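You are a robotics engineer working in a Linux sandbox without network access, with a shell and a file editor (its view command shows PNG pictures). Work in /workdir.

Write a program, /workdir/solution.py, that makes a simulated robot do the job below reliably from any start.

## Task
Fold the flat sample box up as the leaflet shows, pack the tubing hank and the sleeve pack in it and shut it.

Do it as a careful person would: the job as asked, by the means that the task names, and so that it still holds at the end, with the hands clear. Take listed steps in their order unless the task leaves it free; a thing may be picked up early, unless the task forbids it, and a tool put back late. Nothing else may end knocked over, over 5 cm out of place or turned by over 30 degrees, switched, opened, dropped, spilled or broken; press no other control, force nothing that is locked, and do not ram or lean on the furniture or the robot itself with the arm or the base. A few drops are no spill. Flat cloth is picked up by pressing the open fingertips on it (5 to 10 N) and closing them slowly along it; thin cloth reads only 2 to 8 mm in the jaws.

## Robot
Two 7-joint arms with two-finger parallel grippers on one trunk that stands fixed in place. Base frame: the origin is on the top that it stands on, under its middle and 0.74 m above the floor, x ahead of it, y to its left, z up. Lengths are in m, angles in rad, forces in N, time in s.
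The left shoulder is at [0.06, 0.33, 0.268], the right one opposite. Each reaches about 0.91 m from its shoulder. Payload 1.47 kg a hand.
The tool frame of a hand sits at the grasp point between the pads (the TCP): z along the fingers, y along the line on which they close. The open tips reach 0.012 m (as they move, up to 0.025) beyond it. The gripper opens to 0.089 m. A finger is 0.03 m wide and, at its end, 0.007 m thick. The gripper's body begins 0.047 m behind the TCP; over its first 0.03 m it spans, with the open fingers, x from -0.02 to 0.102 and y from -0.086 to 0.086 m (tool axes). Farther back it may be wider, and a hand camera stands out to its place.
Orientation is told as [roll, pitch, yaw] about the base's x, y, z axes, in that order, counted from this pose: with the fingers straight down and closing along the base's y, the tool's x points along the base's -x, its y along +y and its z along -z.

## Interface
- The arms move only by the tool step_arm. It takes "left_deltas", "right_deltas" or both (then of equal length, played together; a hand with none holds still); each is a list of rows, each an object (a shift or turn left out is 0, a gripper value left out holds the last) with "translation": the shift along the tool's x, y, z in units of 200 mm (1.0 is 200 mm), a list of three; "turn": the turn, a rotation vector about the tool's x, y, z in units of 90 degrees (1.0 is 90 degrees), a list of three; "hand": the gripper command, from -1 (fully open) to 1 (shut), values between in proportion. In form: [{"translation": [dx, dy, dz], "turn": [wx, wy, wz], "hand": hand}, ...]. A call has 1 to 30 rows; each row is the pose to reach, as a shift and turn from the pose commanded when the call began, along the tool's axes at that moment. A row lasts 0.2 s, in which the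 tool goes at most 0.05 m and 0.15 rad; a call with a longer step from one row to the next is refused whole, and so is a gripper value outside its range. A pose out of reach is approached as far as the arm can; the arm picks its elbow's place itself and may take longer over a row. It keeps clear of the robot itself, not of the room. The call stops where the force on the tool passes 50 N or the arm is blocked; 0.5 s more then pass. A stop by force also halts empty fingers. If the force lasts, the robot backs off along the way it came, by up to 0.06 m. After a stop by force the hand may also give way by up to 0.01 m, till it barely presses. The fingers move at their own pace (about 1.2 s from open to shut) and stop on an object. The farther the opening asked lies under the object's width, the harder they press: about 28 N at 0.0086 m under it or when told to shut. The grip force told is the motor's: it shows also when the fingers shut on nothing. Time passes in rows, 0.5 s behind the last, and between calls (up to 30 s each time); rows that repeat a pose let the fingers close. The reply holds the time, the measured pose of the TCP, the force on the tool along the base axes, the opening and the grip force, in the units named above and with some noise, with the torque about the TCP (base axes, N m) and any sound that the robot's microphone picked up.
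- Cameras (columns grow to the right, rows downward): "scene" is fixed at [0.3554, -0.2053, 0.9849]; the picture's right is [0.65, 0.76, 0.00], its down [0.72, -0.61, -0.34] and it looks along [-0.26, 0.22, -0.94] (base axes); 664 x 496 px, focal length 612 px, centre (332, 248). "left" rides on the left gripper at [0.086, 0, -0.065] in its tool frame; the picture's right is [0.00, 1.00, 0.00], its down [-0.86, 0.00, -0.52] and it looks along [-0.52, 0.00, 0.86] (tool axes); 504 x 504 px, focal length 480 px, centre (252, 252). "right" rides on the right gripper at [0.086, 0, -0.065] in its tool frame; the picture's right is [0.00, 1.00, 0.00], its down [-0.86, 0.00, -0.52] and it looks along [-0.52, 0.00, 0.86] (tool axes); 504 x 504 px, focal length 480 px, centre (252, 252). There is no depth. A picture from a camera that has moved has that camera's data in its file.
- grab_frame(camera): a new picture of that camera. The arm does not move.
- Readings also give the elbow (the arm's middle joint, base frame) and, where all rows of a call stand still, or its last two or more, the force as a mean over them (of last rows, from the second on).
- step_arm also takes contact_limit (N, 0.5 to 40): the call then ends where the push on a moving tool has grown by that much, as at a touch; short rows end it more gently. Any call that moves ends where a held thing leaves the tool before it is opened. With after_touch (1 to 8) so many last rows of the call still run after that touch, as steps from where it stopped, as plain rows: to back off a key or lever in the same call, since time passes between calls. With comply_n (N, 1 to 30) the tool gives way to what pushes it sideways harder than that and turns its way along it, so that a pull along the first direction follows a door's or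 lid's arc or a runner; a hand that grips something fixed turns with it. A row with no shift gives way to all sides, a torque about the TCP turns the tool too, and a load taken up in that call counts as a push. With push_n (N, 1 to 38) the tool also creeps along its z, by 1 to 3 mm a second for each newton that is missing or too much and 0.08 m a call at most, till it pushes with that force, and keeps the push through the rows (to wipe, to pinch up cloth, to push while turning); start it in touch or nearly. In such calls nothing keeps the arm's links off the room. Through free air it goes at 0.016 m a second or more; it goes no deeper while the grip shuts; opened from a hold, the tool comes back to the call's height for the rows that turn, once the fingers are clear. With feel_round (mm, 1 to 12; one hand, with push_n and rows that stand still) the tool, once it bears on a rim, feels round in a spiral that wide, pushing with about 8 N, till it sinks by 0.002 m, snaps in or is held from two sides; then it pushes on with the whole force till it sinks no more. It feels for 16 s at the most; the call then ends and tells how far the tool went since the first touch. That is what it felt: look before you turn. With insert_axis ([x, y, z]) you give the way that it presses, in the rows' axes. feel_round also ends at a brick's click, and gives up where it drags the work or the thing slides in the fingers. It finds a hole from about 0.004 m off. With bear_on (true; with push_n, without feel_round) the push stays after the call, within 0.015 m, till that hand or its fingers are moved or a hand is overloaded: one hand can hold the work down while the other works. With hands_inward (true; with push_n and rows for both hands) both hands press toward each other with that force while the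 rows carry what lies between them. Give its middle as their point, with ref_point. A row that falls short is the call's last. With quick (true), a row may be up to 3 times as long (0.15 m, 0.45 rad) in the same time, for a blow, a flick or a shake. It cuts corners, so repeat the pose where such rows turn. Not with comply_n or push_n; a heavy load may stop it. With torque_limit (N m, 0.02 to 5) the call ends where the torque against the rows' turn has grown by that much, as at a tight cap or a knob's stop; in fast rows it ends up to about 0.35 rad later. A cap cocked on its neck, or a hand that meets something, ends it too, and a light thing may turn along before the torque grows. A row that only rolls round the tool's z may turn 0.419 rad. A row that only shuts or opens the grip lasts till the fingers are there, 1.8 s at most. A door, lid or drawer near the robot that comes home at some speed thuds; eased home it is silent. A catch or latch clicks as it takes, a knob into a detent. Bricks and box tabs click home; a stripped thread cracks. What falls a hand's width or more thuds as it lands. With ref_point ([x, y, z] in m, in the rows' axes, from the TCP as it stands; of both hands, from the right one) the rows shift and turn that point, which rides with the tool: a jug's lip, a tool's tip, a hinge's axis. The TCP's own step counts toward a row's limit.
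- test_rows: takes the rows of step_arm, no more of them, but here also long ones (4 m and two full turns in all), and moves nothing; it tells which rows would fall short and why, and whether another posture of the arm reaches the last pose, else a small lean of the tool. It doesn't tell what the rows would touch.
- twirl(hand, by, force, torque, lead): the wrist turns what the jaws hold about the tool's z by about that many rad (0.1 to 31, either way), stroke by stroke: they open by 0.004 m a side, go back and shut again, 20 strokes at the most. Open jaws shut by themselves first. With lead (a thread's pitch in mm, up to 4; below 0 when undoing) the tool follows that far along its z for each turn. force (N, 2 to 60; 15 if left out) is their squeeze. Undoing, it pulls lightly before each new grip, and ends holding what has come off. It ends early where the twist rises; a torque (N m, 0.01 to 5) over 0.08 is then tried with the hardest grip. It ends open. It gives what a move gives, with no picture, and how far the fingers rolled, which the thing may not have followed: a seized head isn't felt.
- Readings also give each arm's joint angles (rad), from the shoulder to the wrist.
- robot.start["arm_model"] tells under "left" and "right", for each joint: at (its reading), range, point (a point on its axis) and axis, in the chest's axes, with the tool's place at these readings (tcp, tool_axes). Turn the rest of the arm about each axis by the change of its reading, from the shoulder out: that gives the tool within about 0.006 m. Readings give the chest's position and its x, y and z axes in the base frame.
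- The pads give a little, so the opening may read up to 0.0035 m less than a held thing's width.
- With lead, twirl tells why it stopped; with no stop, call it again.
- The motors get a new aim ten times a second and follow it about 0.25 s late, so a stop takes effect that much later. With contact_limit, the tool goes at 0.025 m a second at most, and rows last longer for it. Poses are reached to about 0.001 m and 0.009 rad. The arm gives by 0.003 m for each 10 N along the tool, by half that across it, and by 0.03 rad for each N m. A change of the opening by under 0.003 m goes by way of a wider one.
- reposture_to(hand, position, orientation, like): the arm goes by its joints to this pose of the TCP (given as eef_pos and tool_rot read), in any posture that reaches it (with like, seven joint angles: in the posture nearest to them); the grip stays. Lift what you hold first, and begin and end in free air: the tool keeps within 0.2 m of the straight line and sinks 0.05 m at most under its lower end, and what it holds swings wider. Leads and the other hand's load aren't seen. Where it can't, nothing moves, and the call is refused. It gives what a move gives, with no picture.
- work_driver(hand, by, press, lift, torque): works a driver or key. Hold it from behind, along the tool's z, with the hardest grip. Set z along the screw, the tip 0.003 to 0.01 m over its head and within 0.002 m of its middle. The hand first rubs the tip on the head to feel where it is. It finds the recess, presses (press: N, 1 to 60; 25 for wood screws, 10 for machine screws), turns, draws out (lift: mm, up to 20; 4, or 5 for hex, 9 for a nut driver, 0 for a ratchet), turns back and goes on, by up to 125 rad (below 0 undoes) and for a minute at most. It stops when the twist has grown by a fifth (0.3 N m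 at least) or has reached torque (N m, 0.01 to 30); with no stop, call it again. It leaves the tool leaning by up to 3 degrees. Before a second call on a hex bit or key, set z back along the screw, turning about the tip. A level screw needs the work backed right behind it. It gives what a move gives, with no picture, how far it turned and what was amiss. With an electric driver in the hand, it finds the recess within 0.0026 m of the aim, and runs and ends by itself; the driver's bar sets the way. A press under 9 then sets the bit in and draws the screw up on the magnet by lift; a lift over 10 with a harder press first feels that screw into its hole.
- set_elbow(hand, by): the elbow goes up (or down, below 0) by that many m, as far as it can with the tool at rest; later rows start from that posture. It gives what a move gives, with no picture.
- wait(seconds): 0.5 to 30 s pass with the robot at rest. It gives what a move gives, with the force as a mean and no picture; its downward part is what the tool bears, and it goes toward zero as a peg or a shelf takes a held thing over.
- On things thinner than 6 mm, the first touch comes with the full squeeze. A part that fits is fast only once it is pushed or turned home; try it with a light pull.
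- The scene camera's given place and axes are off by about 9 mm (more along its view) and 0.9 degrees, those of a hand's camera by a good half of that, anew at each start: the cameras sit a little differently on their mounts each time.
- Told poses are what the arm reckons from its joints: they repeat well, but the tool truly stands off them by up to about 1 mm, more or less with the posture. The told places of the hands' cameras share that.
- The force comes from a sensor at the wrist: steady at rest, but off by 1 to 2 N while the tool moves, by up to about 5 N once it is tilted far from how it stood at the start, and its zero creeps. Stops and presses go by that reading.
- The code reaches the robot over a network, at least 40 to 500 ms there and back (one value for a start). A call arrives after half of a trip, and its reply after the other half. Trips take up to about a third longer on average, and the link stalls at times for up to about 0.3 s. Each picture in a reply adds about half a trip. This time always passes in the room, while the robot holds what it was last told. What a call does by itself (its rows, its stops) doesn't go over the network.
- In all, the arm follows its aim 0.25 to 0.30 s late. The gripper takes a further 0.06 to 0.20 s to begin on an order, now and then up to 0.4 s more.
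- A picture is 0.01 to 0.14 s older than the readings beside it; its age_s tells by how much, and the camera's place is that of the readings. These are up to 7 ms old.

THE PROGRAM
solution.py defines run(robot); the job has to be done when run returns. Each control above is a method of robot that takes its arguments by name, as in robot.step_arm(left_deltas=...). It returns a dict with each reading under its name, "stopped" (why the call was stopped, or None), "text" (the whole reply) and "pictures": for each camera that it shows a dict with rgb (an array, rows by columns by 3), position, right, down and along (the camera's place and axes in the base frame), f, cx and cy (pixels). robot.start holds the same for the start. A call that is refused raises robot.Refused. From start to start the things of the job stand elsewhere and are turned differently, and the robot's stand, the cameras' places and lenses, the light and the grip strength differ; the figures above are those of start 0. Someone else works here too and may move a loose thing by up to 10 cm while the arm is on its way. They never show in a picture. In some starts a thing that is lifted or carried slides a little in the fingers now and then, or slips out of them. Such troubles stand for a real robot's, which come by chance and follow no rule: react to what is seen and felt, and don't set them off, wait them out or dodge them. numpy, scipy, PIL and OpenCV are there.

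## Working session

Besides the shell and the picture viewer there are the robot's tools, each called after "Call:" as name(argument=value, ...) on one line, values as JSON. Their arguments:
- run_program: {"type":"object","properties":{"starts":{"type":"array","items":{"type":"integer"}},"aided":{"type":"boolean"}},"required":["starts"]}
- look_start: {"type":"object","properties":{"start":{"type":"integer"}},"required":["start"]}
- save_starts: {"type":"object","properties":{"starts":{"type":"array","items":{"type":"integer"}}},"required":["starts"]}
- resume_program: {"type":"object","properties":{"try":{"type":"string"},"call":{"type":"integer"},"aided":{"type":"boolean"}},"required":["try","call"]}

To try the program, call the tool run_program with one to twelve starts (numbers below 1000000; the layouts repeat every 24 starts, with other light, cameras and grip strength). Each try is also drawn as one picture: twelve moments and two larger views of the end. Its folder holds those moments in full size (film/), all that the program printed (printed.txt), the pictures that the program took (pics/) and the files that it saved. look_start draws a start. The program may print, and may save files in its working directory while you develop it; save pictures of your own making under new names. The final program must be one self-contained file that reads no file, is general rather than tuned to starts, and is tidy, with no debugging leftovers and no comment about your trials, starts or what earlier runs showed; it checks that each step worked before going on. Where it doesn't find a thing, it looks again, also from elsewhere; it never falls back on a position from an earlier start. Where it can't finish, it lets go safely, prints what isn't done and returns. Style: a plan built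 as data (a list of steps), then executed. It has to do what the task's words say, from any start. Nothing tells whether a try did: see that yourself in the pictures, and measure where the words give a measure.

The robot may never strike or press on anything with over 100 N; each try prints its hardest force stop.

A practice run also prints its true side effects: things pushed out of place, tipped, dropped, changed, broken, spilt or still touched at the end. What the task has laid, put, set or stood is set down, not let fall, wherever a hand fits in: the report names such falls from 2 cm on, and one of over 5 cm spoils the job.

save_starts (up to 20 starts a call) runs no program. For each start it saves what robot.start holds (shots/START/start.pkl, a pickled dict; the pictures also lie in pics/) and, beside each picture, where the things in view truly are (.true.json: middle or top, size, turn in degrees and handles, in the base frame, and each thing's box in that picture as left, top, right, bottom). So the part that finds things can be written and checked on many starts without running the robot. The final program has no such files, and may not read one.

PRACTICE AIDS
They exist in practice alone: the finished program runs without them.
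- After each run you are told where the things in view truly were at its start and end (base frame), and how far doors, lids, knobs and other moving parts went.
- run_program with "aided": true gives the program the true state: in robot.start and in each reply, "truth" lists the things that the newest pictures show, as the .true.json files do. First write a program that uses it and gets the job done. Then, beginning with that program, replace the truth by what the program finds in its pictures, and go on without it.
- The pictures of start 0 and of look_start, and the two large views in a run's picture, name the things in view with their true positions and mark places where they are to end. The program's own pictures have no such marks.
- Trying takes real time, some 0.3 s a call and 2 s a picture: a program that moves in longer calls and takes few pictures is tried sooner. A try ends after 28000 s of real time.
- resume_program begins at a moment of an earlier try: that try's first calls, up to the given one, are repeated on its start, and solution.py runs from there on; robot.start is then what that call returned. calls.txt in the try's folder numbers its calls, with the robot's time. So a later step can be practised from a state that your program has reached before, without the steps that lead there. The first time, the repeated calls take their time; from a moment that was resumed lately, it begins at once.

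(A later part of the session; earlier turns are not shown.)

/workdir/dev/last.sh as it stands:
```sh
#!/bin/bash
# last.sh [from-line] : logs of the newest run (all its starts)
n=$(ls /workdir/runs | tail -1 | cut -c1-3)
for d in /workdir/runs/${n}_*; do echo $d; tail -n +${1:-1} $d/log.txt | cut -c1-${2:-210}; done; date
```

Call:
run_program(starts=[3], aided=true)

```text
start 3: the program crashed; ended at 13 s after 5 calls; force stops 1, the hardest at 50 N; side effects: none; picture: runs/037_start3/film.png
truly, at the start (base frame, m): flat sample box middle [0.197, -0.048, 0.002], turned 94.0 degrees; tubing hank middle [0.203, -0.279, 0.009], turned -18.0 degrees; flat sample box inside top [0.195, -0.048, 0.003], turned 94.0 degrees; sleeve pack middle [0.032, 0.187, 0.013], turned 43.0 degrees; flat sample box right front ear middle [0.276, 0.058, 0.002], turned to -0.0 degrees (shut 90.0, open 0.0); flat sample box inner wall middle [0.326, -0.04, 0.002], turned to 0.0 degrees (shut 90.0, open 0.0); flat sample box wall top middle [0.304, -0.041, 0.002], turned to -0.0 degrees (shut 90.0, open 0.0); flat sample box front wall middle [0.281, -0.043, 0.002], turned to -0.0 degrees (shut 90.0, open 0.0); flat sample box right side middle [0.191, 0.053, 0.002], turned to 0.0 degrees (shut 90.0, open 0.0); flat sample box left front ear middle [0.288, -0.144, 0.002], turned to -0.0 degrees (shut 90.0, open 0.0); flat sample box right back ear middle [0.108, 0.047, 0.002], turned to 0.0 degrees (shut 90.0, open 0.0); flat sample box left side middle [0.203, -0.149, 0.002], turned to 0.0 degrees (shut 90.0, open 0.0); flat sample box back wall middle [0.113, -0.053, 0.002], turned to -0.0 degrees (shut 90.0, open 0.0); flat sample box left back ear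 middle [0.121, -0.154, 0.002], turned to 0.0 degrees (shut 90.0, open 0.0)
truly, at the end (base frame, m): flat sample box middle [0.197, -0.048, 0.002], turned 94.0 degrees; tubing hank middle [0.203, -0.279, 0.009], turned -18.0 degrees; flat sample box inside top [0.195, -0.048, 0.003], turned 94.0 degrees; sleeve pack middle [0.032, 0.187, 0.013], turned 43.0 degrees; flat sample box right front ear middle [0.276, 0.058, 0.002], turned to -0.0 degrees (shut 90.0, open 0.0); flat sample box left front ear middle [0.288, -0.144, 0.002], turned to -0.0 degrees (shut 90.0, open 0.0); flat sample box left side middle [0.203, -0.149, 0.002], turned to 0.0 degrees (shut 90.0, open 0.0); flat sample box right side middle [0.191, 0.053, 0.002], turned to 0.0 degrees (shut 90.0, open 0.0); flat sample box inner wall middle [0.326, -0.04, 0.002], turned to 0.0 degrees (shut 90.0, open 0.0); flat sample box wall top middle [0.304, -0.041, 0.002], turned to -0.0 degrees (shut 90.0, open 0.0); flat sample box front wall middle [0.281, -0.043, 0.002], turned to -0.0 degrees (shut 90.0, open 0.0); flat sample box left back ear middle [0.121, -0.154, 0.002], turned to 0.0 degrees (shut 90.0, open 0.0); flat sample box right back ear middle [0.108, 0.047, 0.002], turned to 0.0 degrees (shut 90.0, open 0.0); flat sample box back wall middle [0.113, -0.053, 0.002], turned to -0.0 degrees (shut 90.0, open 0.0); flat sample box left lid wing middle [0.038, -0.15, 0.002], turned to 0.0 degrees (shut 90.0, open 0.0); flat sample box right lid wing middle [0.027, 0.033, 0.002], turned to 0.0 degrees (shut 90.0, open 0.0)
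truly, parts that move: flat sample box right front ear turns from 90 (shut) to 0 (open) degrees: -0 at the start, -0 to -0 on the way, -0 at the end; flat sample box inner wall turns from 90 (shut) to 0 (open) degrees: 0 at the start, 0 to 0 on the way, 0 at the end; flat sample box wall top turns from 90 (shut) to 0 (open) degrees: -0 at the start, -0 to -0 on the way, -0 at the end; flat sample box front wall turns from 90 (shut) to 0 (open) degrees: -0 at the start, -0 to -0 on the way, -0 at the end; flat sample box right side turns from 90 (shut) to 0 (open) degrees: 0 at the start, 0 to 0 on the way, 0 at the end; flat sample box left front ear turns from 90 (shut) to 0 (open) degrees: -0 at the start, -0 to -0 on the way, -0 at the end; flat sample box right back ear turns from 90 (shut) to 0 (open) degrees: 0 at the start, 0 to 0 on the way, 0 at the end; flat sample box left side turns from 90 (shut) to 0 (open) degrees: 0 at the start, 0 to 0 on the way, 0 at the end
Traceback (most recent call last):
  File "solution.py", line 411, in run
    for d in ([0, 0, -4], [0, 0, -9], [2.5, 0, -9], [-2.5, 0, -9], [0, 2.5, -9], [0, -2.5, -9]): go(d, step=4, wait=3)
                                                                                                 ~~^^^^^^^^^^^^^^^^^^^
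  File "solution.py", line 409, in go
    def go(d, **o): a.go({h: [Way(p + [0, 0, finger_drop(R)] + d, R, gap=0, **o)] for h, (p, R) in P.items()})
                    ~~~~^^^^^^^^^^^^^^^^^^^^^^^^^^^^^^^^^^^^^^^^^^^^^^^^^^^^^^^^^^^^^^^^^^^^^^^^^^^^^^^^^^^^^^
  File "solution.py", line 155, in go
    raise Failed('a move fell short: ' + stopped)
<run_path>.Failed: a move fell short: stopped in row 3 (left hand): the force on the tool passed its limit at 50 N (the readings are from after the stop); the commanded pose is now the measured one
```

```bash
cd /workdir; sh dev/last.sh | head -16; cat dev/kin.py
```

```text
/workdir/runs/037_start3
#1 4s | l [310.2 130.1 129.8] e[0. 0. 0.] F[0. 0.1 -0.3] g88.7 q[-8 -34 46 152 28 56 16]
#2 8s | r [310. -190. 130.2] e[0. 0. 0.] F[-0.2 0.2 -0.3] g88.7 q[-8 -39 37 158 26 58 8]
#3 10s | l [309.5 100. 50.2] e[-0.5 0. 0.2] F[0.2 0. -0.5] g0.0 | r [299.9 -200.3 49.7] e[-0.1 -0.3 -0.3] F[-0.2 0.5 0. ] g0.0
#4 12s | l [309.2 99.4 4.2] e[-0.8 -0.6 0.2] F[0.1 -0.1 -0.5] g0.0 | r [300.1 -199.9 3.7] e[0.1 0.1 -0.3] F[-0.1 0.3 -0.2] g0.0
#5 13s | l [309.6 99.5 0.2] e[-0.4 -0.5 4.2] F[-0.5 -0.4 0. ] g0.0 | r [300.4 -200.  0.1] e[0.4 -0. 4.1] F[-0.1 0. 1. ] g0.0 stopped in row 3 (left hand): the force on the tool passed its limit at 50 N (the rea
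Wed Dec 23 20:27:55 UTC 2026
import numpy as np, pickle
from scipy.spatial.transform import Rotation as Rot
def rotm(a, t):
    K = np.array([[0, -a[2], a[1]], [a[2], 0, -a[0]], [-a[1], a[0], 0]])
    return np.eye(3) + np.sin(t) * K + (1 - np.cos(t)) * K @ K
class Kin:
    def __init__(s, start, h):
        m = start['arm_model'][h]; c = np.array(start['chest position'])
        s.q0 = np.array(m['at']); s.lim = np.array(m['range'])
        s.P = np.array(m['point']) + c; s.A = np.array([a / np.linalg.norm(a) for a in np.array(m['axis'])])
        s.t = np.array(m['tcp']) + c; s.R = Rot.from_matrix(np.array(m['tool_axes']).T).as_matrix()
    def fk(s, q):
        R = np.eye(3); t = np.zeros(3); P = []; A = []
        for i in range(7):
            P.append(R @ s.P[i] + t); A.append(R @ s.A[i])
            Q = rotm(s.A[i], q[i] - s.q0[i])
            t = t + R @ (s.P[i] - Q @ s.P[i]); R = R @ Q
        return R @ s.t + t, R @ s.R, np.array(P), np.array(A)
if __name__ == '__main__':
    d = pickle.load(open('/workdir/shots/0/start.pkl', 'rb'))
    np.set_printoptions(precision=4, suppress=True)
    for h in ('left', 'right'):
        k = Kin(d, h)
        p, R, P, A = k.fk(np.zeros(7)); print(h, p, '\n', R, '\n', np.c_[P, A])
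    k = Kin(d, 'left'); print(k.fk([-0.588, -1.016, 1.262, 2.44, 0.984, 1.328, 1.665])[0])
    k = Kin(d, 'right'); print(k.fk([2.182, -1.229, -1.899, 2.932, -0.038, 1.094, -2.019])[0])
```

```bash
cd /workdir && ls dev runs | head -120
```

```text
dev:
base.py
c1.py
chk.py
core.py
dbg.py
e1.py
e2.py
e3.py
e4.py
fold.py
kin.py
last.sh
lib1.py
mk.sh
model.py
mont.py
ortho.py
s1.py
x1.py
x2.py
x3.py
x4.py
x5.py
x6.py
x7.py
x8.py

runs:
003_start0
004_start13
005_start13
006_start0
007_start0
008_start5
009_start3
010_start3
011_start3
012_start3
013_start3
014_start3
015_start3
016_start3
017_start3
018_start3
019_start3
020_start16
021_start3
022_start12
022_start17
022_start18
022_start9
023_start3
024_start3
025_start3
026_start3
027_start3
028_start3
029_start3
030_start3
031_start3
032_start3
033_start3
034_start3
035_start3
036_start10
036_start2
036_start3
037_start3
```

```bash
cd /workdir && cat dev/core.py dev/model.py dev/fold.py
```

```text
import math
import re
from dataclasses import dataclass, replace

import cv2
import numpy as np
from scipy.spatial.transform import Rotation

# ---------------------------------------------------------------- geometry (mm, degrees)

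DOWN = np.diag([-1.0, 1.0, -1.0])   # tool axes with the fingers straight down
TIP = 24.5                          # the shut fingertips, beyond the TCP
FULL_GAP = 88.7
UP = np.array([0.0, 0.0, 1.0])
HANDS = ('left', 'right')


def sin(a):
    return math.sin(math.radians(a))


def cos(a):
    return math.cos(math.radians(a))


def wrap(a):
    return (a + 180) % 360 - 180


def turn(axis, a):
    return Rotation.from_euler(axis, a, degrees=True).as_matrix()


def rotvec(matrix):
    return Rotation.from_matrix(matrix).as_rotvec()


def attitude(cam, lean=0, to=0):
    """Tool axes: the camera's side faces azimuth cam, then the wrist leans toward azimuth to."""
    return turn('z', to) @ turn('y', lean) @ turn('z', cam + 180 - to) @ DOWN


@dataclass(frozen=True)
class Way:
    """A waypoint of the shut fingertips; step is the travel per row, wait the rows spent there."""
    tip: np.ndarray
    axes: np.ndarray
    step: float = 40
    gap: float = None
    wait: int = 0

    def shifted(self, by, **changes):
        return replace(self, tip=self.tip + by, **changes)


@dataclass(frozen=True)
class Frame:
    """A place on the table."""
    x: float = 0
    y: float = 0
    yaw: float = 0

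    @property
    def axes(self):
        return turn('z', self.yaw)

    def to_base(self, p):
        return np.asarray(p, float) @ self.axes.T + [self.x, self.y, 0]

    def to_local(self, p):
        return (np.asarray(p, float) - [self.x, self.y, 0]) @ self.axes

    def moved(self, x=0, y=0, yaw=0):
        return Frame(*self.to_base([x, y, 0])[:2], self.yaw + yaw)

    def way(self, tip, axes, **options):
        return Way(self.to_base(tip), self.axes @ axes, **options)


class Failed(Exception):
    """A step did not work."""


# ---------------------------------------------------------------- the arms

class Arms:
    """Plays waypoints on the robot and keeps track of what it was last told."""

    def __init__(self, robot):
        self.robot = robot
        self.reply = robot.start
        self.aim = {hand: self.measured(hand) for hand in HANDS}
        self.sounds = ''

    def measured(self, hand):
        axes = Rotation.from_euler('xyz', self.reply[hand + '_tool_rot']).as_matrix() @ DOWN
        return Way(1000 * np.array(self.reply[hand + '_eef_pos']) + TIP * axes[:, 2], axes)

    def force(self, hand):
        return np.array(self.reply.get(hand + '_mean force', self.reply[hand + '_force']))

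    def gap(self, hand):
        return 1000 * self.reply[hand + '_finger_gap']

    @staticmethod
    def between(start, ways):
        """One waypoint per row."""
        out = []
        for way in ways:
            spin = rotvec(start.axes.T @ way.axes)
            count = max(1, math.ceil(np.linalg.norm(way.tip - start.tip) / way.step),
                        math.ceil(np.linalg.norm(spin) / 0.14))
            for k in range(1, count + 1):
                axes = start.axes @ Rotation.from_rotvec(spin * k / count).as_matrix()
                out.append(Way(start.tip + (way.tip - start.tip) * k / count, axes, gap=way.gap))
            out += [out[-1]] * way.wait
            start = way
        return out

    @staticmethod
    def rows(start, ways):
        out = []
        for way in ways:
            shift = way.tip - TIP * way.axes[:, 2] - start.tip + TIP * start.axes[:, 2]
            out.append({'translation': (start.axes.T @ shift / 200).tolist(),
                        'turn': (rotvec(start.axes.T @ way.axes) / (math.pi / 2)).tolist()})
            if way.gap is not None:
                out[-1]['hand'] = float(np.clip(1 - 2 * way.gap / FULL_GAP, -1, 1))
        return out

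    def go(self, paths, holding=False, **options):
        """Plays {hand: waypoints}. Returns False where a contact_limit ended the move."""
        paths = {hand: self.between(self.aim[hand], ways) for hand, ways in paths.items()}
        count = max(map(len, paths.values()))
        paths = {hand: ways + ways[-1:] * (count - len(ways)) for hand, ways in paths.items()}
        self.sounds = ''
        done = 0
        while done < count:
            part = {hand: ways[done:done + 30] for hand, ways in paths.items()}
            self.reply = self.robot.step_arm(
                **{hand + '_deltas': self.rows(self.aim[hand], ways) for hand, ways in part.items()}, **options)
            self.sounds += self.reply['text']
            self.aim.update({hand: ways[-1] for hand, ways in part.items()})
            DBG(self, paths)  # DEV
            stopped = self.reply['stopped'] or ('out of reach' in self.reply['text'] and 'out of reach')
            if stopped:
                meant, self.aim = self.aim, {hand: self.measured(hand) for hand in HANDS}
                if 'left the tool' in stopped and not holding:
                    # A finger that slides off the card counts as losing a hold: take the move up again.
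                    row = int(re.search(r'row (\d+)', stopped).group(1))
                    rest = {hand: paths[hand][done + row - 1:] if hand in paths else [meant[hand]] for hand in HANDS}
                    return self.go(rest, **options)
                if 'contact_limit' in options and self.reply['stopped']:
                    return False
                raise Failed('a move fell short: ' + stopped)
            done += 30
        return True

    def swing(self, hand, way, like=None):
        """Goes there by the joints, through free air."""
        options = {} if like is None else {'like': list(like)}
        self.reply = self.robot.reposture_to(
            hand=hand, position=((way.tip - TIP * way.axes[:, 2]) / 1000).tolist(),
            orientation=Rotation.from_matrix(way.axes @ DOWN.T).as_euler('xyz').tolist(), **options)
        self.aim[hand] = self.measured(hand)
        DBG(self, [hand], q=True)  # DEV

    def bear(self, hand, direction, newtons, limit=14, sag=0):
        """Moves on along direction (or back) till the tool pushes with that force. Returns the travel."""
        travel = 0
        for _ in range(6):
            missing = newtons + self.force(hand) @ direction
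            if abs(missing) < 0.15 * newtons:
                return travel
            stiffness = 1.8 + 1.7 * abs(direction[2])
            by = float(np.clip(missing / stiffness, -5, min(5, limit - travel)))
            if abs(by) < 0.3:
                break
            travel += by
            self.go({hand: [self.aim[hand].shifted(by * (direction - sag * UP), step=3, gap=None, wait=2)]})
        raise Failed('the finger found nothing firm to bear on')


# ---------------------------------------------------------------- the box

def mirrored(half):
    return half + [(-x, y) for x, y in reversed(half)]


def blank_panels():
    """name: (parent, a point of the crease, the way the panel runs from it, outline), all as the blank lies flat.

    The box's x runs along the front wall, its y from the front wall to the lid, from the middle of the floor."""
    panels = {
        'floor': (None, None, None, mirrored([(81.5, -64), (81.5, 64)])),
        'front wall': ('floor', (0, -64), (0, -1), mirrored([(83, -64), (83, -103.2)])),
        'wall top': ('front wall', (0, -103.2), (0, -1), mirrored([(83, -103.2), (83, -110.1)])),
        'inner wall': ('wall top', (0, -110.1), (0, -1), mirrored([(79, -110.1), (76, -146.5)])),
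        'back wall': ('floor', (0, 64), (0, 1), mirrored([(81.5, 64), (81.5, 103)])),
        'lid': ('back wall', (0, 103), (0, 1), mirrored([(77, 103), (77, 221)])),
        'flap': ('lid', (0, 221), (0, 1), mirrored([(70, 221), (70, 239), (60, 251.5)])),
    }
    for s, side in ((1, 'right'), (-1, 'left')):
        def flip(points):
            return [(s * x, y) for x, y in points]
        panels[side + ' side'] = ('floor', (s * 81.5, 0), (s, 0),
                                  flip([(81.5, -60.7), (120.5, -60.7), (120.5, 60.7), (81.5, 60.7)]))
        panels[side + ' front ear'] = (side + ' side', (0, -60.7), (0, -1),
                                       flip([(84, -60.7), (119.5, -60.7), (119.5, -90), (108.5, -110), (84, -110)]))
        panels[side + ' back ear'] = (side + ' side', (0, 60.7), (0, 1),
                                      flip([(84, 60.7), (119.5, 60.7), (119.5, 86), (108.5, 105.5), (84, 105.5)]))
        panels[side + ' wing'] = ('lid', (s * 77, 0), (s, 0),
                                  flip([(77, 109), (90, 114), (101, 126), (107, 143), (107, 202), (77, 213)]))
    return panels


PANELS = blank_panels()


def panel_pose(name, angles):
    """The turn and shift that take a panel from the flat blank to its place, given the creases' angles."""
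    parent, point, runs, _ = PANELS[name]
    if parent is None:
        return np.eye(3), np.zeros(3)
    axes, shift = panel_pose(parent, angles)
    pivot = np.array([*point, 1.5])
    fold = Rotation.from_rotvec(np.cross([*runs, 0], [0, 0, 1]) * math.radians(angles.get(name, 0))).as_matrix()
    return axes @ fold, shift + axes @ (pivot - fold @ pivot)


def on_panel(name, angles, points):
    axes, shift = panel_pose(name, angles)
    return np.asarray(points, float) @ axes.T + shift


def heading(az):
    return np.array([cos(az), sin(az), 0.0])


def finger_reach(axes, direction):
    """How far the shut fingers stand out from their middle in that direction."""
    x, y, _ = np.abs(direction @ axes)
    return max(15.5 * x + 6.5 * y, 8 * x + 12.5 * y)


def finger_drop(axes):
    """How far the lowest corner of the shut fingertips lies under their middle."""
    return 15.5 * abs(axes[2, 0]) + 6.5 * abs(axes[2, 1])


HAND_AT = {1: 'left', -1: 'right'}   # the hand that works at the box's +x and -x side
SIDES_PLACE = Frame(225, 0, 90)
LID_PLACE = Frame(220, -90, 0)


class Job:
    def __init__(self, robot):
        self.robot = robot
        self.arms = Arms(robot)
        self.box = None
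        D.job = self  # DEV

    def go(self, hand, *ways, **options):
        return self.arms.go({hand: list(ways)}, **options)

    def at(self, tip, axes, **options):
        return self.box.way(tip, axes, **options)

    def above(self, hand, z, **options):
        aim = self.arms.aim[hand]
        return Way(np.array([*aim.tip[:2], z]), aim.axes, **options)

    def hold_down(self, hand, xy, axes, newtons=26, over=75):
        low = 3 + finger_drop(axes)
        self.go(hand, self.at([*xy, over], axes, gap=0), self.at([*xy, low + 4], axes),
                self.at([*xy, low - newtons / 3.3], axes, step=4, wait=2))
        self.arms.bear(hand, -UP, newtons)

    def raise_panel(self, hand, az, hinge, length, axes, angle, along=0, aside=0, push=16, clear=6, least=1.5):
        """Bends up the flat panel that runs toward azimuth az from its crease at distance hinge.

        The fingers bear on its cut edge and take it up by friction, then get behind it and push it over."""
        out, sag, arm = heading(az), 0.25, 0.8 * length
        outward = self.box.axes @ out
        offset = out * (hinge + finger_reach(axes, out)) + heading(az + 90) * along + UP * finger_drop(axes)

        def at(u, z, shift=0, **options):
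            return self.at(offset + out * u + UP * z + heading(az + 90) * shift, axes, **options)

        self.go(hand, at(length + clear, 70, gap=0), at(length + clear, 8), at(length + clear - 1, -0.7, step=5),
                at(length - 1, -0.7, step=6), at(length - 9, -0.7 - 8 * sag, step=3, wait=2))
        radius = length - 9 - self.arms.bear(hand, -outward, push, sag=sag)
        sunk = -0.7 - (length - 1 - radius) * sag
        self.go(hand, *[at(radius * cos(a), radius * sin(a) + sunk * (1 - a / 60), step=4) for a in range(4, 54, 4)])
        ways = [at(length + clear, radius * sin(52), step=15), at(length + clear, 1.5, aside, step=20),
                at(length - 4, 1.5, aside, step=10)]
        for a in np.linspace(10, min(angle, 90), 11):
            ways.append(at(length * cos(a) + 1.5 * sin(a) - 4 + a / 30, np.clip(length * sin(a) - 7, 1.5, arm), aside, step=7))
        for a in np.arange(angle, 95, -10)[::-1]:
            ways.append(at(arm * cos(a) + 1.5 * sin(a) - 1.5, 1.5 + arm * sin(a) - 1.5 * cos(a), aside, step=6))
        self.go(hand, *ways[:-1], replace(ways[-1], wait=8 if angle > 90 else 2))
        if np.linalg.norm(self.arms.force(hand)) < least:
            raise Failed('the finger slid off the panel')
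        self.go(hand, at(5, arm + 3, aside, step=15), at(length - 5, arm + 3, aside, step=15), at(length, 75, aside))

    def fold_ear(self, hand, side, end, axes):
        path = []
        for a in range(-45, 166, 15):
            crease = np.array([side * 83, end * 60.7, 15])
            normal = np.array([side * cos(a), end * sin(a), 0])
            path.append(crease + 24 * np.array([-side * sin(a), end * cos(a), 0])
                        + normal * (1.5 + finger_reach(axes, normal)))
        self.go(hand, self.at(path[0] + 50 * UP, axes, gap=0), *[self.at(p, axes, step=20) for p in path],
                self.at(path[-1], axes), *[self.at(p, axes, step=20) for p in path[-3:-8:-2]],
                self.at(path[-7] + 50 * UP, axes, step=25))

    def slide_box(self, hand, goal, lift=0):
        """Takes the gripped box to a new place."""
        start, aim = self.box, self.arms.aim[hand]
        tip, axes = start.to_local(aim.tip), start.axes.T @ aim.axes
        count = int(abs(goal.yaw - start.yaw) / 7) + 1
        places = np.linspace([start.x, start.y, start.yaw], [goal.x, goal.y, goal.yaw], count + 1)[1:]
        self.box = goal
        self.go(hand, *[Frame(*p).way(tip + lift * UP, axes, step=15) for p in places], goal.way(tip, axes, step=10))

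    def crease_inner_wall(self):
        anvil, lifter = attitude(-90, 35, 180), attitude(-90, 35, 0)
        self.arms.go({'right': [self.at([-20, -92.5, 75], anvil, gap=0)], 'left': [self.at([30, -170, 75], lifter, gap=0)]})
        self.hold_down('right', (0, -92.5), anvil, over=30)
        self.raise_panel('left', -90, 110.1, 36.4, lifter, 90, along=-3, aside=30)
        self.go('right', self.at([-3, -90, 20], anvil), self.at([-110, -90, 80], attitude(-90, 20, 180)))

    def slide_by_inner_wall(self, goal):
        axes = attitude(0, 30, -90)

        def grip(u, **options):
            return self.at([0, -110.1 - u * cos(60), 1.5 + u * sin(60)], axes, **options)

        self.go('left', grip(80, gap=40), grip(45), grip(19, step=12))
        self.go('left', grip(19, gap=0))
        self.slide_box('left', goal)
        self.go('left', grip(19, gap=40))
        self.go('left', grip(90))

    def raise_side(self, side):
        hand, az = HAND_AT[side], 90 - 90 * side
        self.hold_down(HAND_AT[-side], (-side * 22, 20), attitude(az + 180, 28, az + 180))
        self.raise_panel(hand, az, 81.5, 39, attitude(az - side * 15), 158, along=side * 20, least=8)

    def fold_ears(self, side):
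        for end in (1, -1):
            self.fold_ear(HAND_AT[side], side, end, attitude(-90))

    def raise_front_wall(self):
        self.raise_panel('right', -90, 64, 47.6, attitude(-105), 80, along=18, push=13, clear=33)

    def straddle(self, y, z, lean, gap=33, **options):
        middle = np.array([-10, y + gap / 2 * cos(lean), z + gap / 2 * sin(lean)])
        return self.at(middle, attitude(0, lean, -90), gap=gap, **options)
```

```bash
cd /workdir && cat dev/dbg.py dev/mk.sh dev/last.sh dev/x8.py dev/c1.py dev/chk.py
```

```text
# ---- DEV
np.set_printoptions(precision=1, suppress=True)
LOG = open('log.txt', 'w')
def log(*a): print(*a, file=LOG, flush=True)
SHORT = {'right side': 'RS', 'left side': 'LS', 'right front ear': 'RFE', 'left front ear': 'LFE', 'right back ear': 'RBE', 'left back ear': 'LBE',
         'front wall': 'FW', 'wall top': 'WT', 'inner wall': 'IW', 'back wall': 'BW', 'lid': 'LID', 'lid flap': 'FLAP', 'right lid wing': 'RW', 'left lid wing': 'LW'}
STATE = open('state.txt', 'w')
DATA = open('data.txt', 'w')
class D: n = 0; job = None; tag = ''; quiet = False
def DBG(arms, hands, q=False):
    D.n += 1; f = getattr(D.job, 'box', None) or Frame(); r = arms.reply
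    s = f"#{D.n} {r['time']:.0f}s {D.tag}"; D.tag = ''
    for h in hands:
        m = arms.measured(h)
        s += f" | {h[0]} {f.to_local(m.tip)} e{(m.tip - arms.aim[h].tip) @ f.axes} F{arms.force(h) @ f.axes} g{arms.gap(h):.1f}"
        print(repr((D.n, h, [float(v) for v in r[h + '_joint angles']], (m.tip - arms.aim[h].tip).round(2).tolist(), rotvec(m.axes @ arms.aim[h].axes.T).round(4).tolist(), arms.force(h).tolist(), list(r[h + '_wrist_torque']), m.tip.round(2).tolist(), m.axes[:, 2].round(4).tolist())), file=DATA, flush=True)
        if q: s += ' q' + str(np.round(np.degrees(r[h + '_joint angles'])).astype(int))
    extra = [l[:230] for l in r['text'].split('\n') if not l.startswith(('left_', 'right_', 'chest', 'time', 'stops so', 'left joints', 'right joints'))]
    log(s.replace('  ', ' ').replace('  ', ' ').replace('[ ', '['), *extra); keep(D.job)
def keep(job):
    f = job.box or Frame()
    print(repr((D.n, [float(f.x), float(f.y), float(f.yaw)], {h: (w.tip.tolist(), w.axes.tolist()) for h, w in job.arms.aim.items()})), file=STATE, flush=True)
def resume(robot):
    j = Job(robot); n, f, aims = RESUME; D.n = n; j.box = Frame(*f)
    if aims: j.arms.aim = {h: Way(np.array(t), np.array(R)) for h, (t, R) in aims.items()}
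    return j
def truth_frame(truth):
    t = [t for t in truth if t['name'] == 'flat sample box']
    if not t: return None
    t = t[0]; f = Frame(1000 * t['centre'][0], 1000 * t['centre'][1], t['yaw'])
    return f
def see(job, *cams):
    out = {}; f = None
    for c in cams:
        r = job.robot.grab_frame(camera=c); D.n += 1
        for t in r.get('truth', []):
            n = t['name'].replace('flat sample box ', '')
            if n in SHORT: out[SHORT[n]] = round(t['now'])
            if n == 'flat sample box': f = truth_frame([t]); out['box'] = (np.round(job.box.to_local(1000 * np.array(t['centre']))).tolist(), round(wrap(t['yaw'] - job.box.yaw)), t['tilt'])
    log(f'#{D.n} SEE', ' '.join(f'{k}={v}' for k, v in sorted(out.items()))); keep(job)
    return f
#!/bin/bash
# mk.sh experiment.py [run call]
cd /workdir
{ cat dev/core.py dev/model.py dev/fold.py dev/dbg.py
if [ -n "$2" ]; then echo "RESUME = $(grep "^($3, " $(find runs/$2* -name state.txt) | tail -1)"; fi
cat $1; } > solution.py
python3 -m py_compile solution.py; date
#!/bin/bash
# last.sh [from-line] : logs of the newest run (all its starts)
n=$(ls /workdir/runs | tail -1 | cut -c1-3)
for d in /workdir/runs/${n}_*; do echo $d; tail -n +${1:-1} $d/log.txt | cut -c1-${2:-210}; done; date
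def run(robot):
    j = Job(robot); j.box = truth_frame(robot.start['truth']); a = j.arms; A = attitude
    ext = j.box.to_base([(*p, 0) for v in PANELS.values() for p in v[3]])[:, 0].max(); SIDES_PLACE = Frame(float(np.clip(ext - 50, 240, 285)), 0, 90)
    like = np.radians([45, -20, 0, 130, 0, 60, -45])
    a.swing('left', Way(np.array([310., 130, 130]), A(0)), like); a.swing('right', Way(np.array([310., -190, 130]), A(0)), like)
    j.crease_inner_wall(); see(j, 'left')
    j.slide_by_inner_wall(SIDES_PLACE); j.box = see(j, 'left')
    j.go('left', j.at([140, -40, 80], A(-40), gap=0))
    for s in (1, -1):
        j.raise_side(s); see(j, HAND_AT[s])
        j.fold_ears(s); j.box = see(j, HAND_AT[s])
        if s > 0:
            a.go({'left': [j.at([90, -40, 80], A(-40))], 'right': [j.above('right', 60), j.at([-140, 0, 80], A(195))]})
    j.raise_front_wall(); j.box = see(j, 'right')
    S = j.straddle
    j.go('left', j.above('left', 25)); j.hold_down('left', (15, 30), A(40, 30, 45), 15, over=25)
    j.go('right', S(-160, 70, 0), S(-155, 40, 55), S(-130, 23, 55), S(-95, 23, 55, step=8), S(-67, 25, 55, step=4, wait=2)); see(j, 'right')
    j.go('right', S(-66.5, 23, 42, step=2), S(-66, 20, 30, step=2, wait=2)); see(j, 'right')
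    j.go('right', S(-65.5, 17, 20, step=1), S(-65, 15, 10, step=1, wait=2)); see(j, 'right')
    j.go('right', S(-65, 10, 0, step=1, wait=2)); see(j, 'right')
    j.go('right', j.at([-10, -60.5, 10], A(0), gap=0, step=3, wait=4)); see(j, 'left', 'right')
def run(robot):
    j = Job(robot); j.box = Frame(); a = j.arms; A = attitude
    like = np.radians([45, -20, 0, 130, 0, 60, -45])
    a.swing('left', Way(np.array([310., 130, 130]), A(0)), like); a.swing('right', Way(np.array([310., -190, 130]), A(0)), like)
    for pl, pr, lean, to in (((310, 100), (300, -200), 0, 0), ((240, 130), (310, -180), 30, 20), ((320, 110), (320, -170), 30, 80)):
        P = {'left': (np.array([*pl, 0.]), A(0, lean, to)), 'right': (np.array([*pr, 0.]), A(0, lean, -to))}
        def go(d, **o): a.go({h: [Way(p + [0, 0, finger_drop(R)] + d, R, gap=0, **o)] for h, (p, R) in P.items()})
        go([0, 0, 50]); go([0, 0, 4], wait=3)
        for d in ([0, 0, -4], [0, 0, -9], [2.5, 0, -9], [-2.5, 0, -9], [0, 2.5, -9], [0, -2.5, -9]): go(d, step=4, wait=3)
        go([0, 0, 4], step=4); go([0, 0, 50])
"""offline clearance + IK checks"""
import sys, pickle; sys.path.insert(0, '/workdir/dev')
exec(open('/workdir/dev/core.py').read()); exec(open('/workdir/dev/model.py').read())
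from kin import Kin
np.set_printoptions(precision=1, suppress=True)
def tip_len(gap):
    s = (gap / 2 - 44.46 + 35.465) / 55
    return 55 * math.sqrt(1 - s * s) + 59.098 + 61.5 - 149.8
def hand_boxes(gap=0):
    g = gap / 2; d = tip_len(0) - tip_len(gap); B = []
    for s in (1, -1):
        def y(a, b): return sorted((s * a, s * b))
        B += [('pad', (-15.5, 15.5), y(g, g + 6.5), (d, d + 40)), ('stem', (-8, 8), y(g, g + 12.5), (d + 8, d + 40))]
        for k in range(4): B.append(('widen', (-10, 10), y(g + 4 * k, g + 12.5 + 4.4 * (k + .5)), (d + 40 + 4.5 * k, d + 44.5 + 4.5 * k)))
        B.append(('knuckle', (-17, 17), y(0, 52 + g * .77), (58 + d, 100)))
    B += [('body', (-20, 20), (-53, 53), (68, 102)), ('body2', (-37, 37), (-53, 53), (100, 175)), ('cam', (35, 102), (-22, 22), (84, 125)),
          ('blackbox', (-58, -35), (-20, 20), (100, 147)), ('wrist', (-45, 45), (-45, 45), (175, 300))]
    return [(n, np.array([x[0], yy[0], -h[1]]), np.array([x[1], yy[1], -h[0]])) for n, x, yy, h in B]
def hand_points(way, gap=0):
    P = []; N = []
    for n, lo, hi in hand_boxes(gap):
        ax = [np.linspace(lo[i], hi[i], max(2, int((hi[i] - lo[i]) / 5) + 1)) for i in range(3)]
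        G = np.stack(np.meshgrid(*ax, indexing='ij'), -1).reshape(-1, 3)
        G = G[((G == lo) | (G == hi)).any(1)]; P.append(G); N += [n] * len(G)
    return np.concatenate(P) @ way.axes.T + way.tip, np.array(N)
def poly_dist(P, poly):
    A = np.array(poly, float); Bv = np.roll(A, -1, 0) - A
    D = P[:, None] - A; t = np.clip((D * Bv).sum(-1) / (Bv * Bv).sum(-1), 0, 1)
    d = np.linalg.norm(D - t[..., None] * Bv, axis=-1).min(1)
    c = Bv[:, 0] * D[..., 1] - Bv[:, 1] * D[..., 0]
    return np.where((c >= 0).all(1) | (c <= 0).all(1), 0, d)
def vs_box(way, angles, gap=0, thr=10):
    P, N = hand_points(way, gap); out = {}
    for name in PANELS:
        R, t = panel_pose(name, angles); L = (P - t) @ R
        d = np.hypot(poly_dist(L[:, :2], PANELS[name][3]), np.maximum(np.abs(L[:, 2] - 1.5) - 1.5, 0))
        if d.min() < thr: out[name] = f'{d.min():.1f}{N[d.argmin()]}'
    if P[:, 2].min() < thr: out['table'] = f'{P[:, 2].min():.1f}{N[P[:, 2].argmin()]}'
    return out
def vs_hand(a, b, ga=0, gb=0):
    P, N = hand_points(a, ga); L = (P - b.tip) @ b.axes; best = (1e9,)
    for n, lo, hi in hand_boxes(gb):
        d = np.linalg.norm(np.maximum(np.maximum(lo - L, L - hi), 0), axis=1)
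        best = min(best, (round(float(d.min()), 1), str(N[d.argmin()]), n))
    return best
START = pickle.load(open('/workdir/shots/0/start.pkl', 'rb')); KIN = {h: Kin(START, h) for h in HANDS}
def ik(h, way, q=None, iters=200, null=0.05):
    k = KIN[h]; p = (way.tip - TIP * way.axes[:, 2]) / 1000; mid = k.lim.mean(1); half = (k.lim[:, 1] - k.lim[:, 0]) / 2
    seeds = [q] if q is not None else [np.array([a, -0.7, b, 2.4, 0, 1.3, c]) for a in (-.5, .8) for b in (0, .8) for c in (-2, 0, 2)]
    best = None
    for q in seeds:
        q = np.array(q, float)
        for it in range(iters):
            t, R, P, A = k.fk(q); e = np.r_[p - t, 0.3 * rotvec(way.axes @ R.T)]
            J = np.r_[np.cross(A, t - P).T, 0.3 * A.T]; Ji = J.T @ np.linalg.inv(J @ J.T + 1e-4 * np.eye(6))
            dq = Ji @ e + (np.eye(7) - Ji @ J) @ (-((q - mid) / half) ** 7) * (null if it < iters - 10 else 0)
            q = np.clip(q + dq * min(1, 0.3 / (np.abs(dq).max() + 1e-9)), k.lim[:, 0], k.lim[:, 1])
        m = np.degrees(np.minimum(q - k.lim[:, 0], k.lim[:, 1] - q)); ok = np.linalg.norm(e) < 1e-3
        if best is None or (ok, m.min()) > best[0]: best = ((ok, m.min()), q, int(m.argmin()) + 1, P[3])
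    return best
def W(tip, *att): return Way(np.array(tip, float), attitude(*att))
def reach(h, box, way):
    (ok, m), q, j, el = ik(h, box.way(way.tip, way.axes), iters=60)
    return f"{'ok' if ok else 'NO'} margin {m:.0f} j{j} q{np.round(np.degrees(q)).astype(int)}"
```

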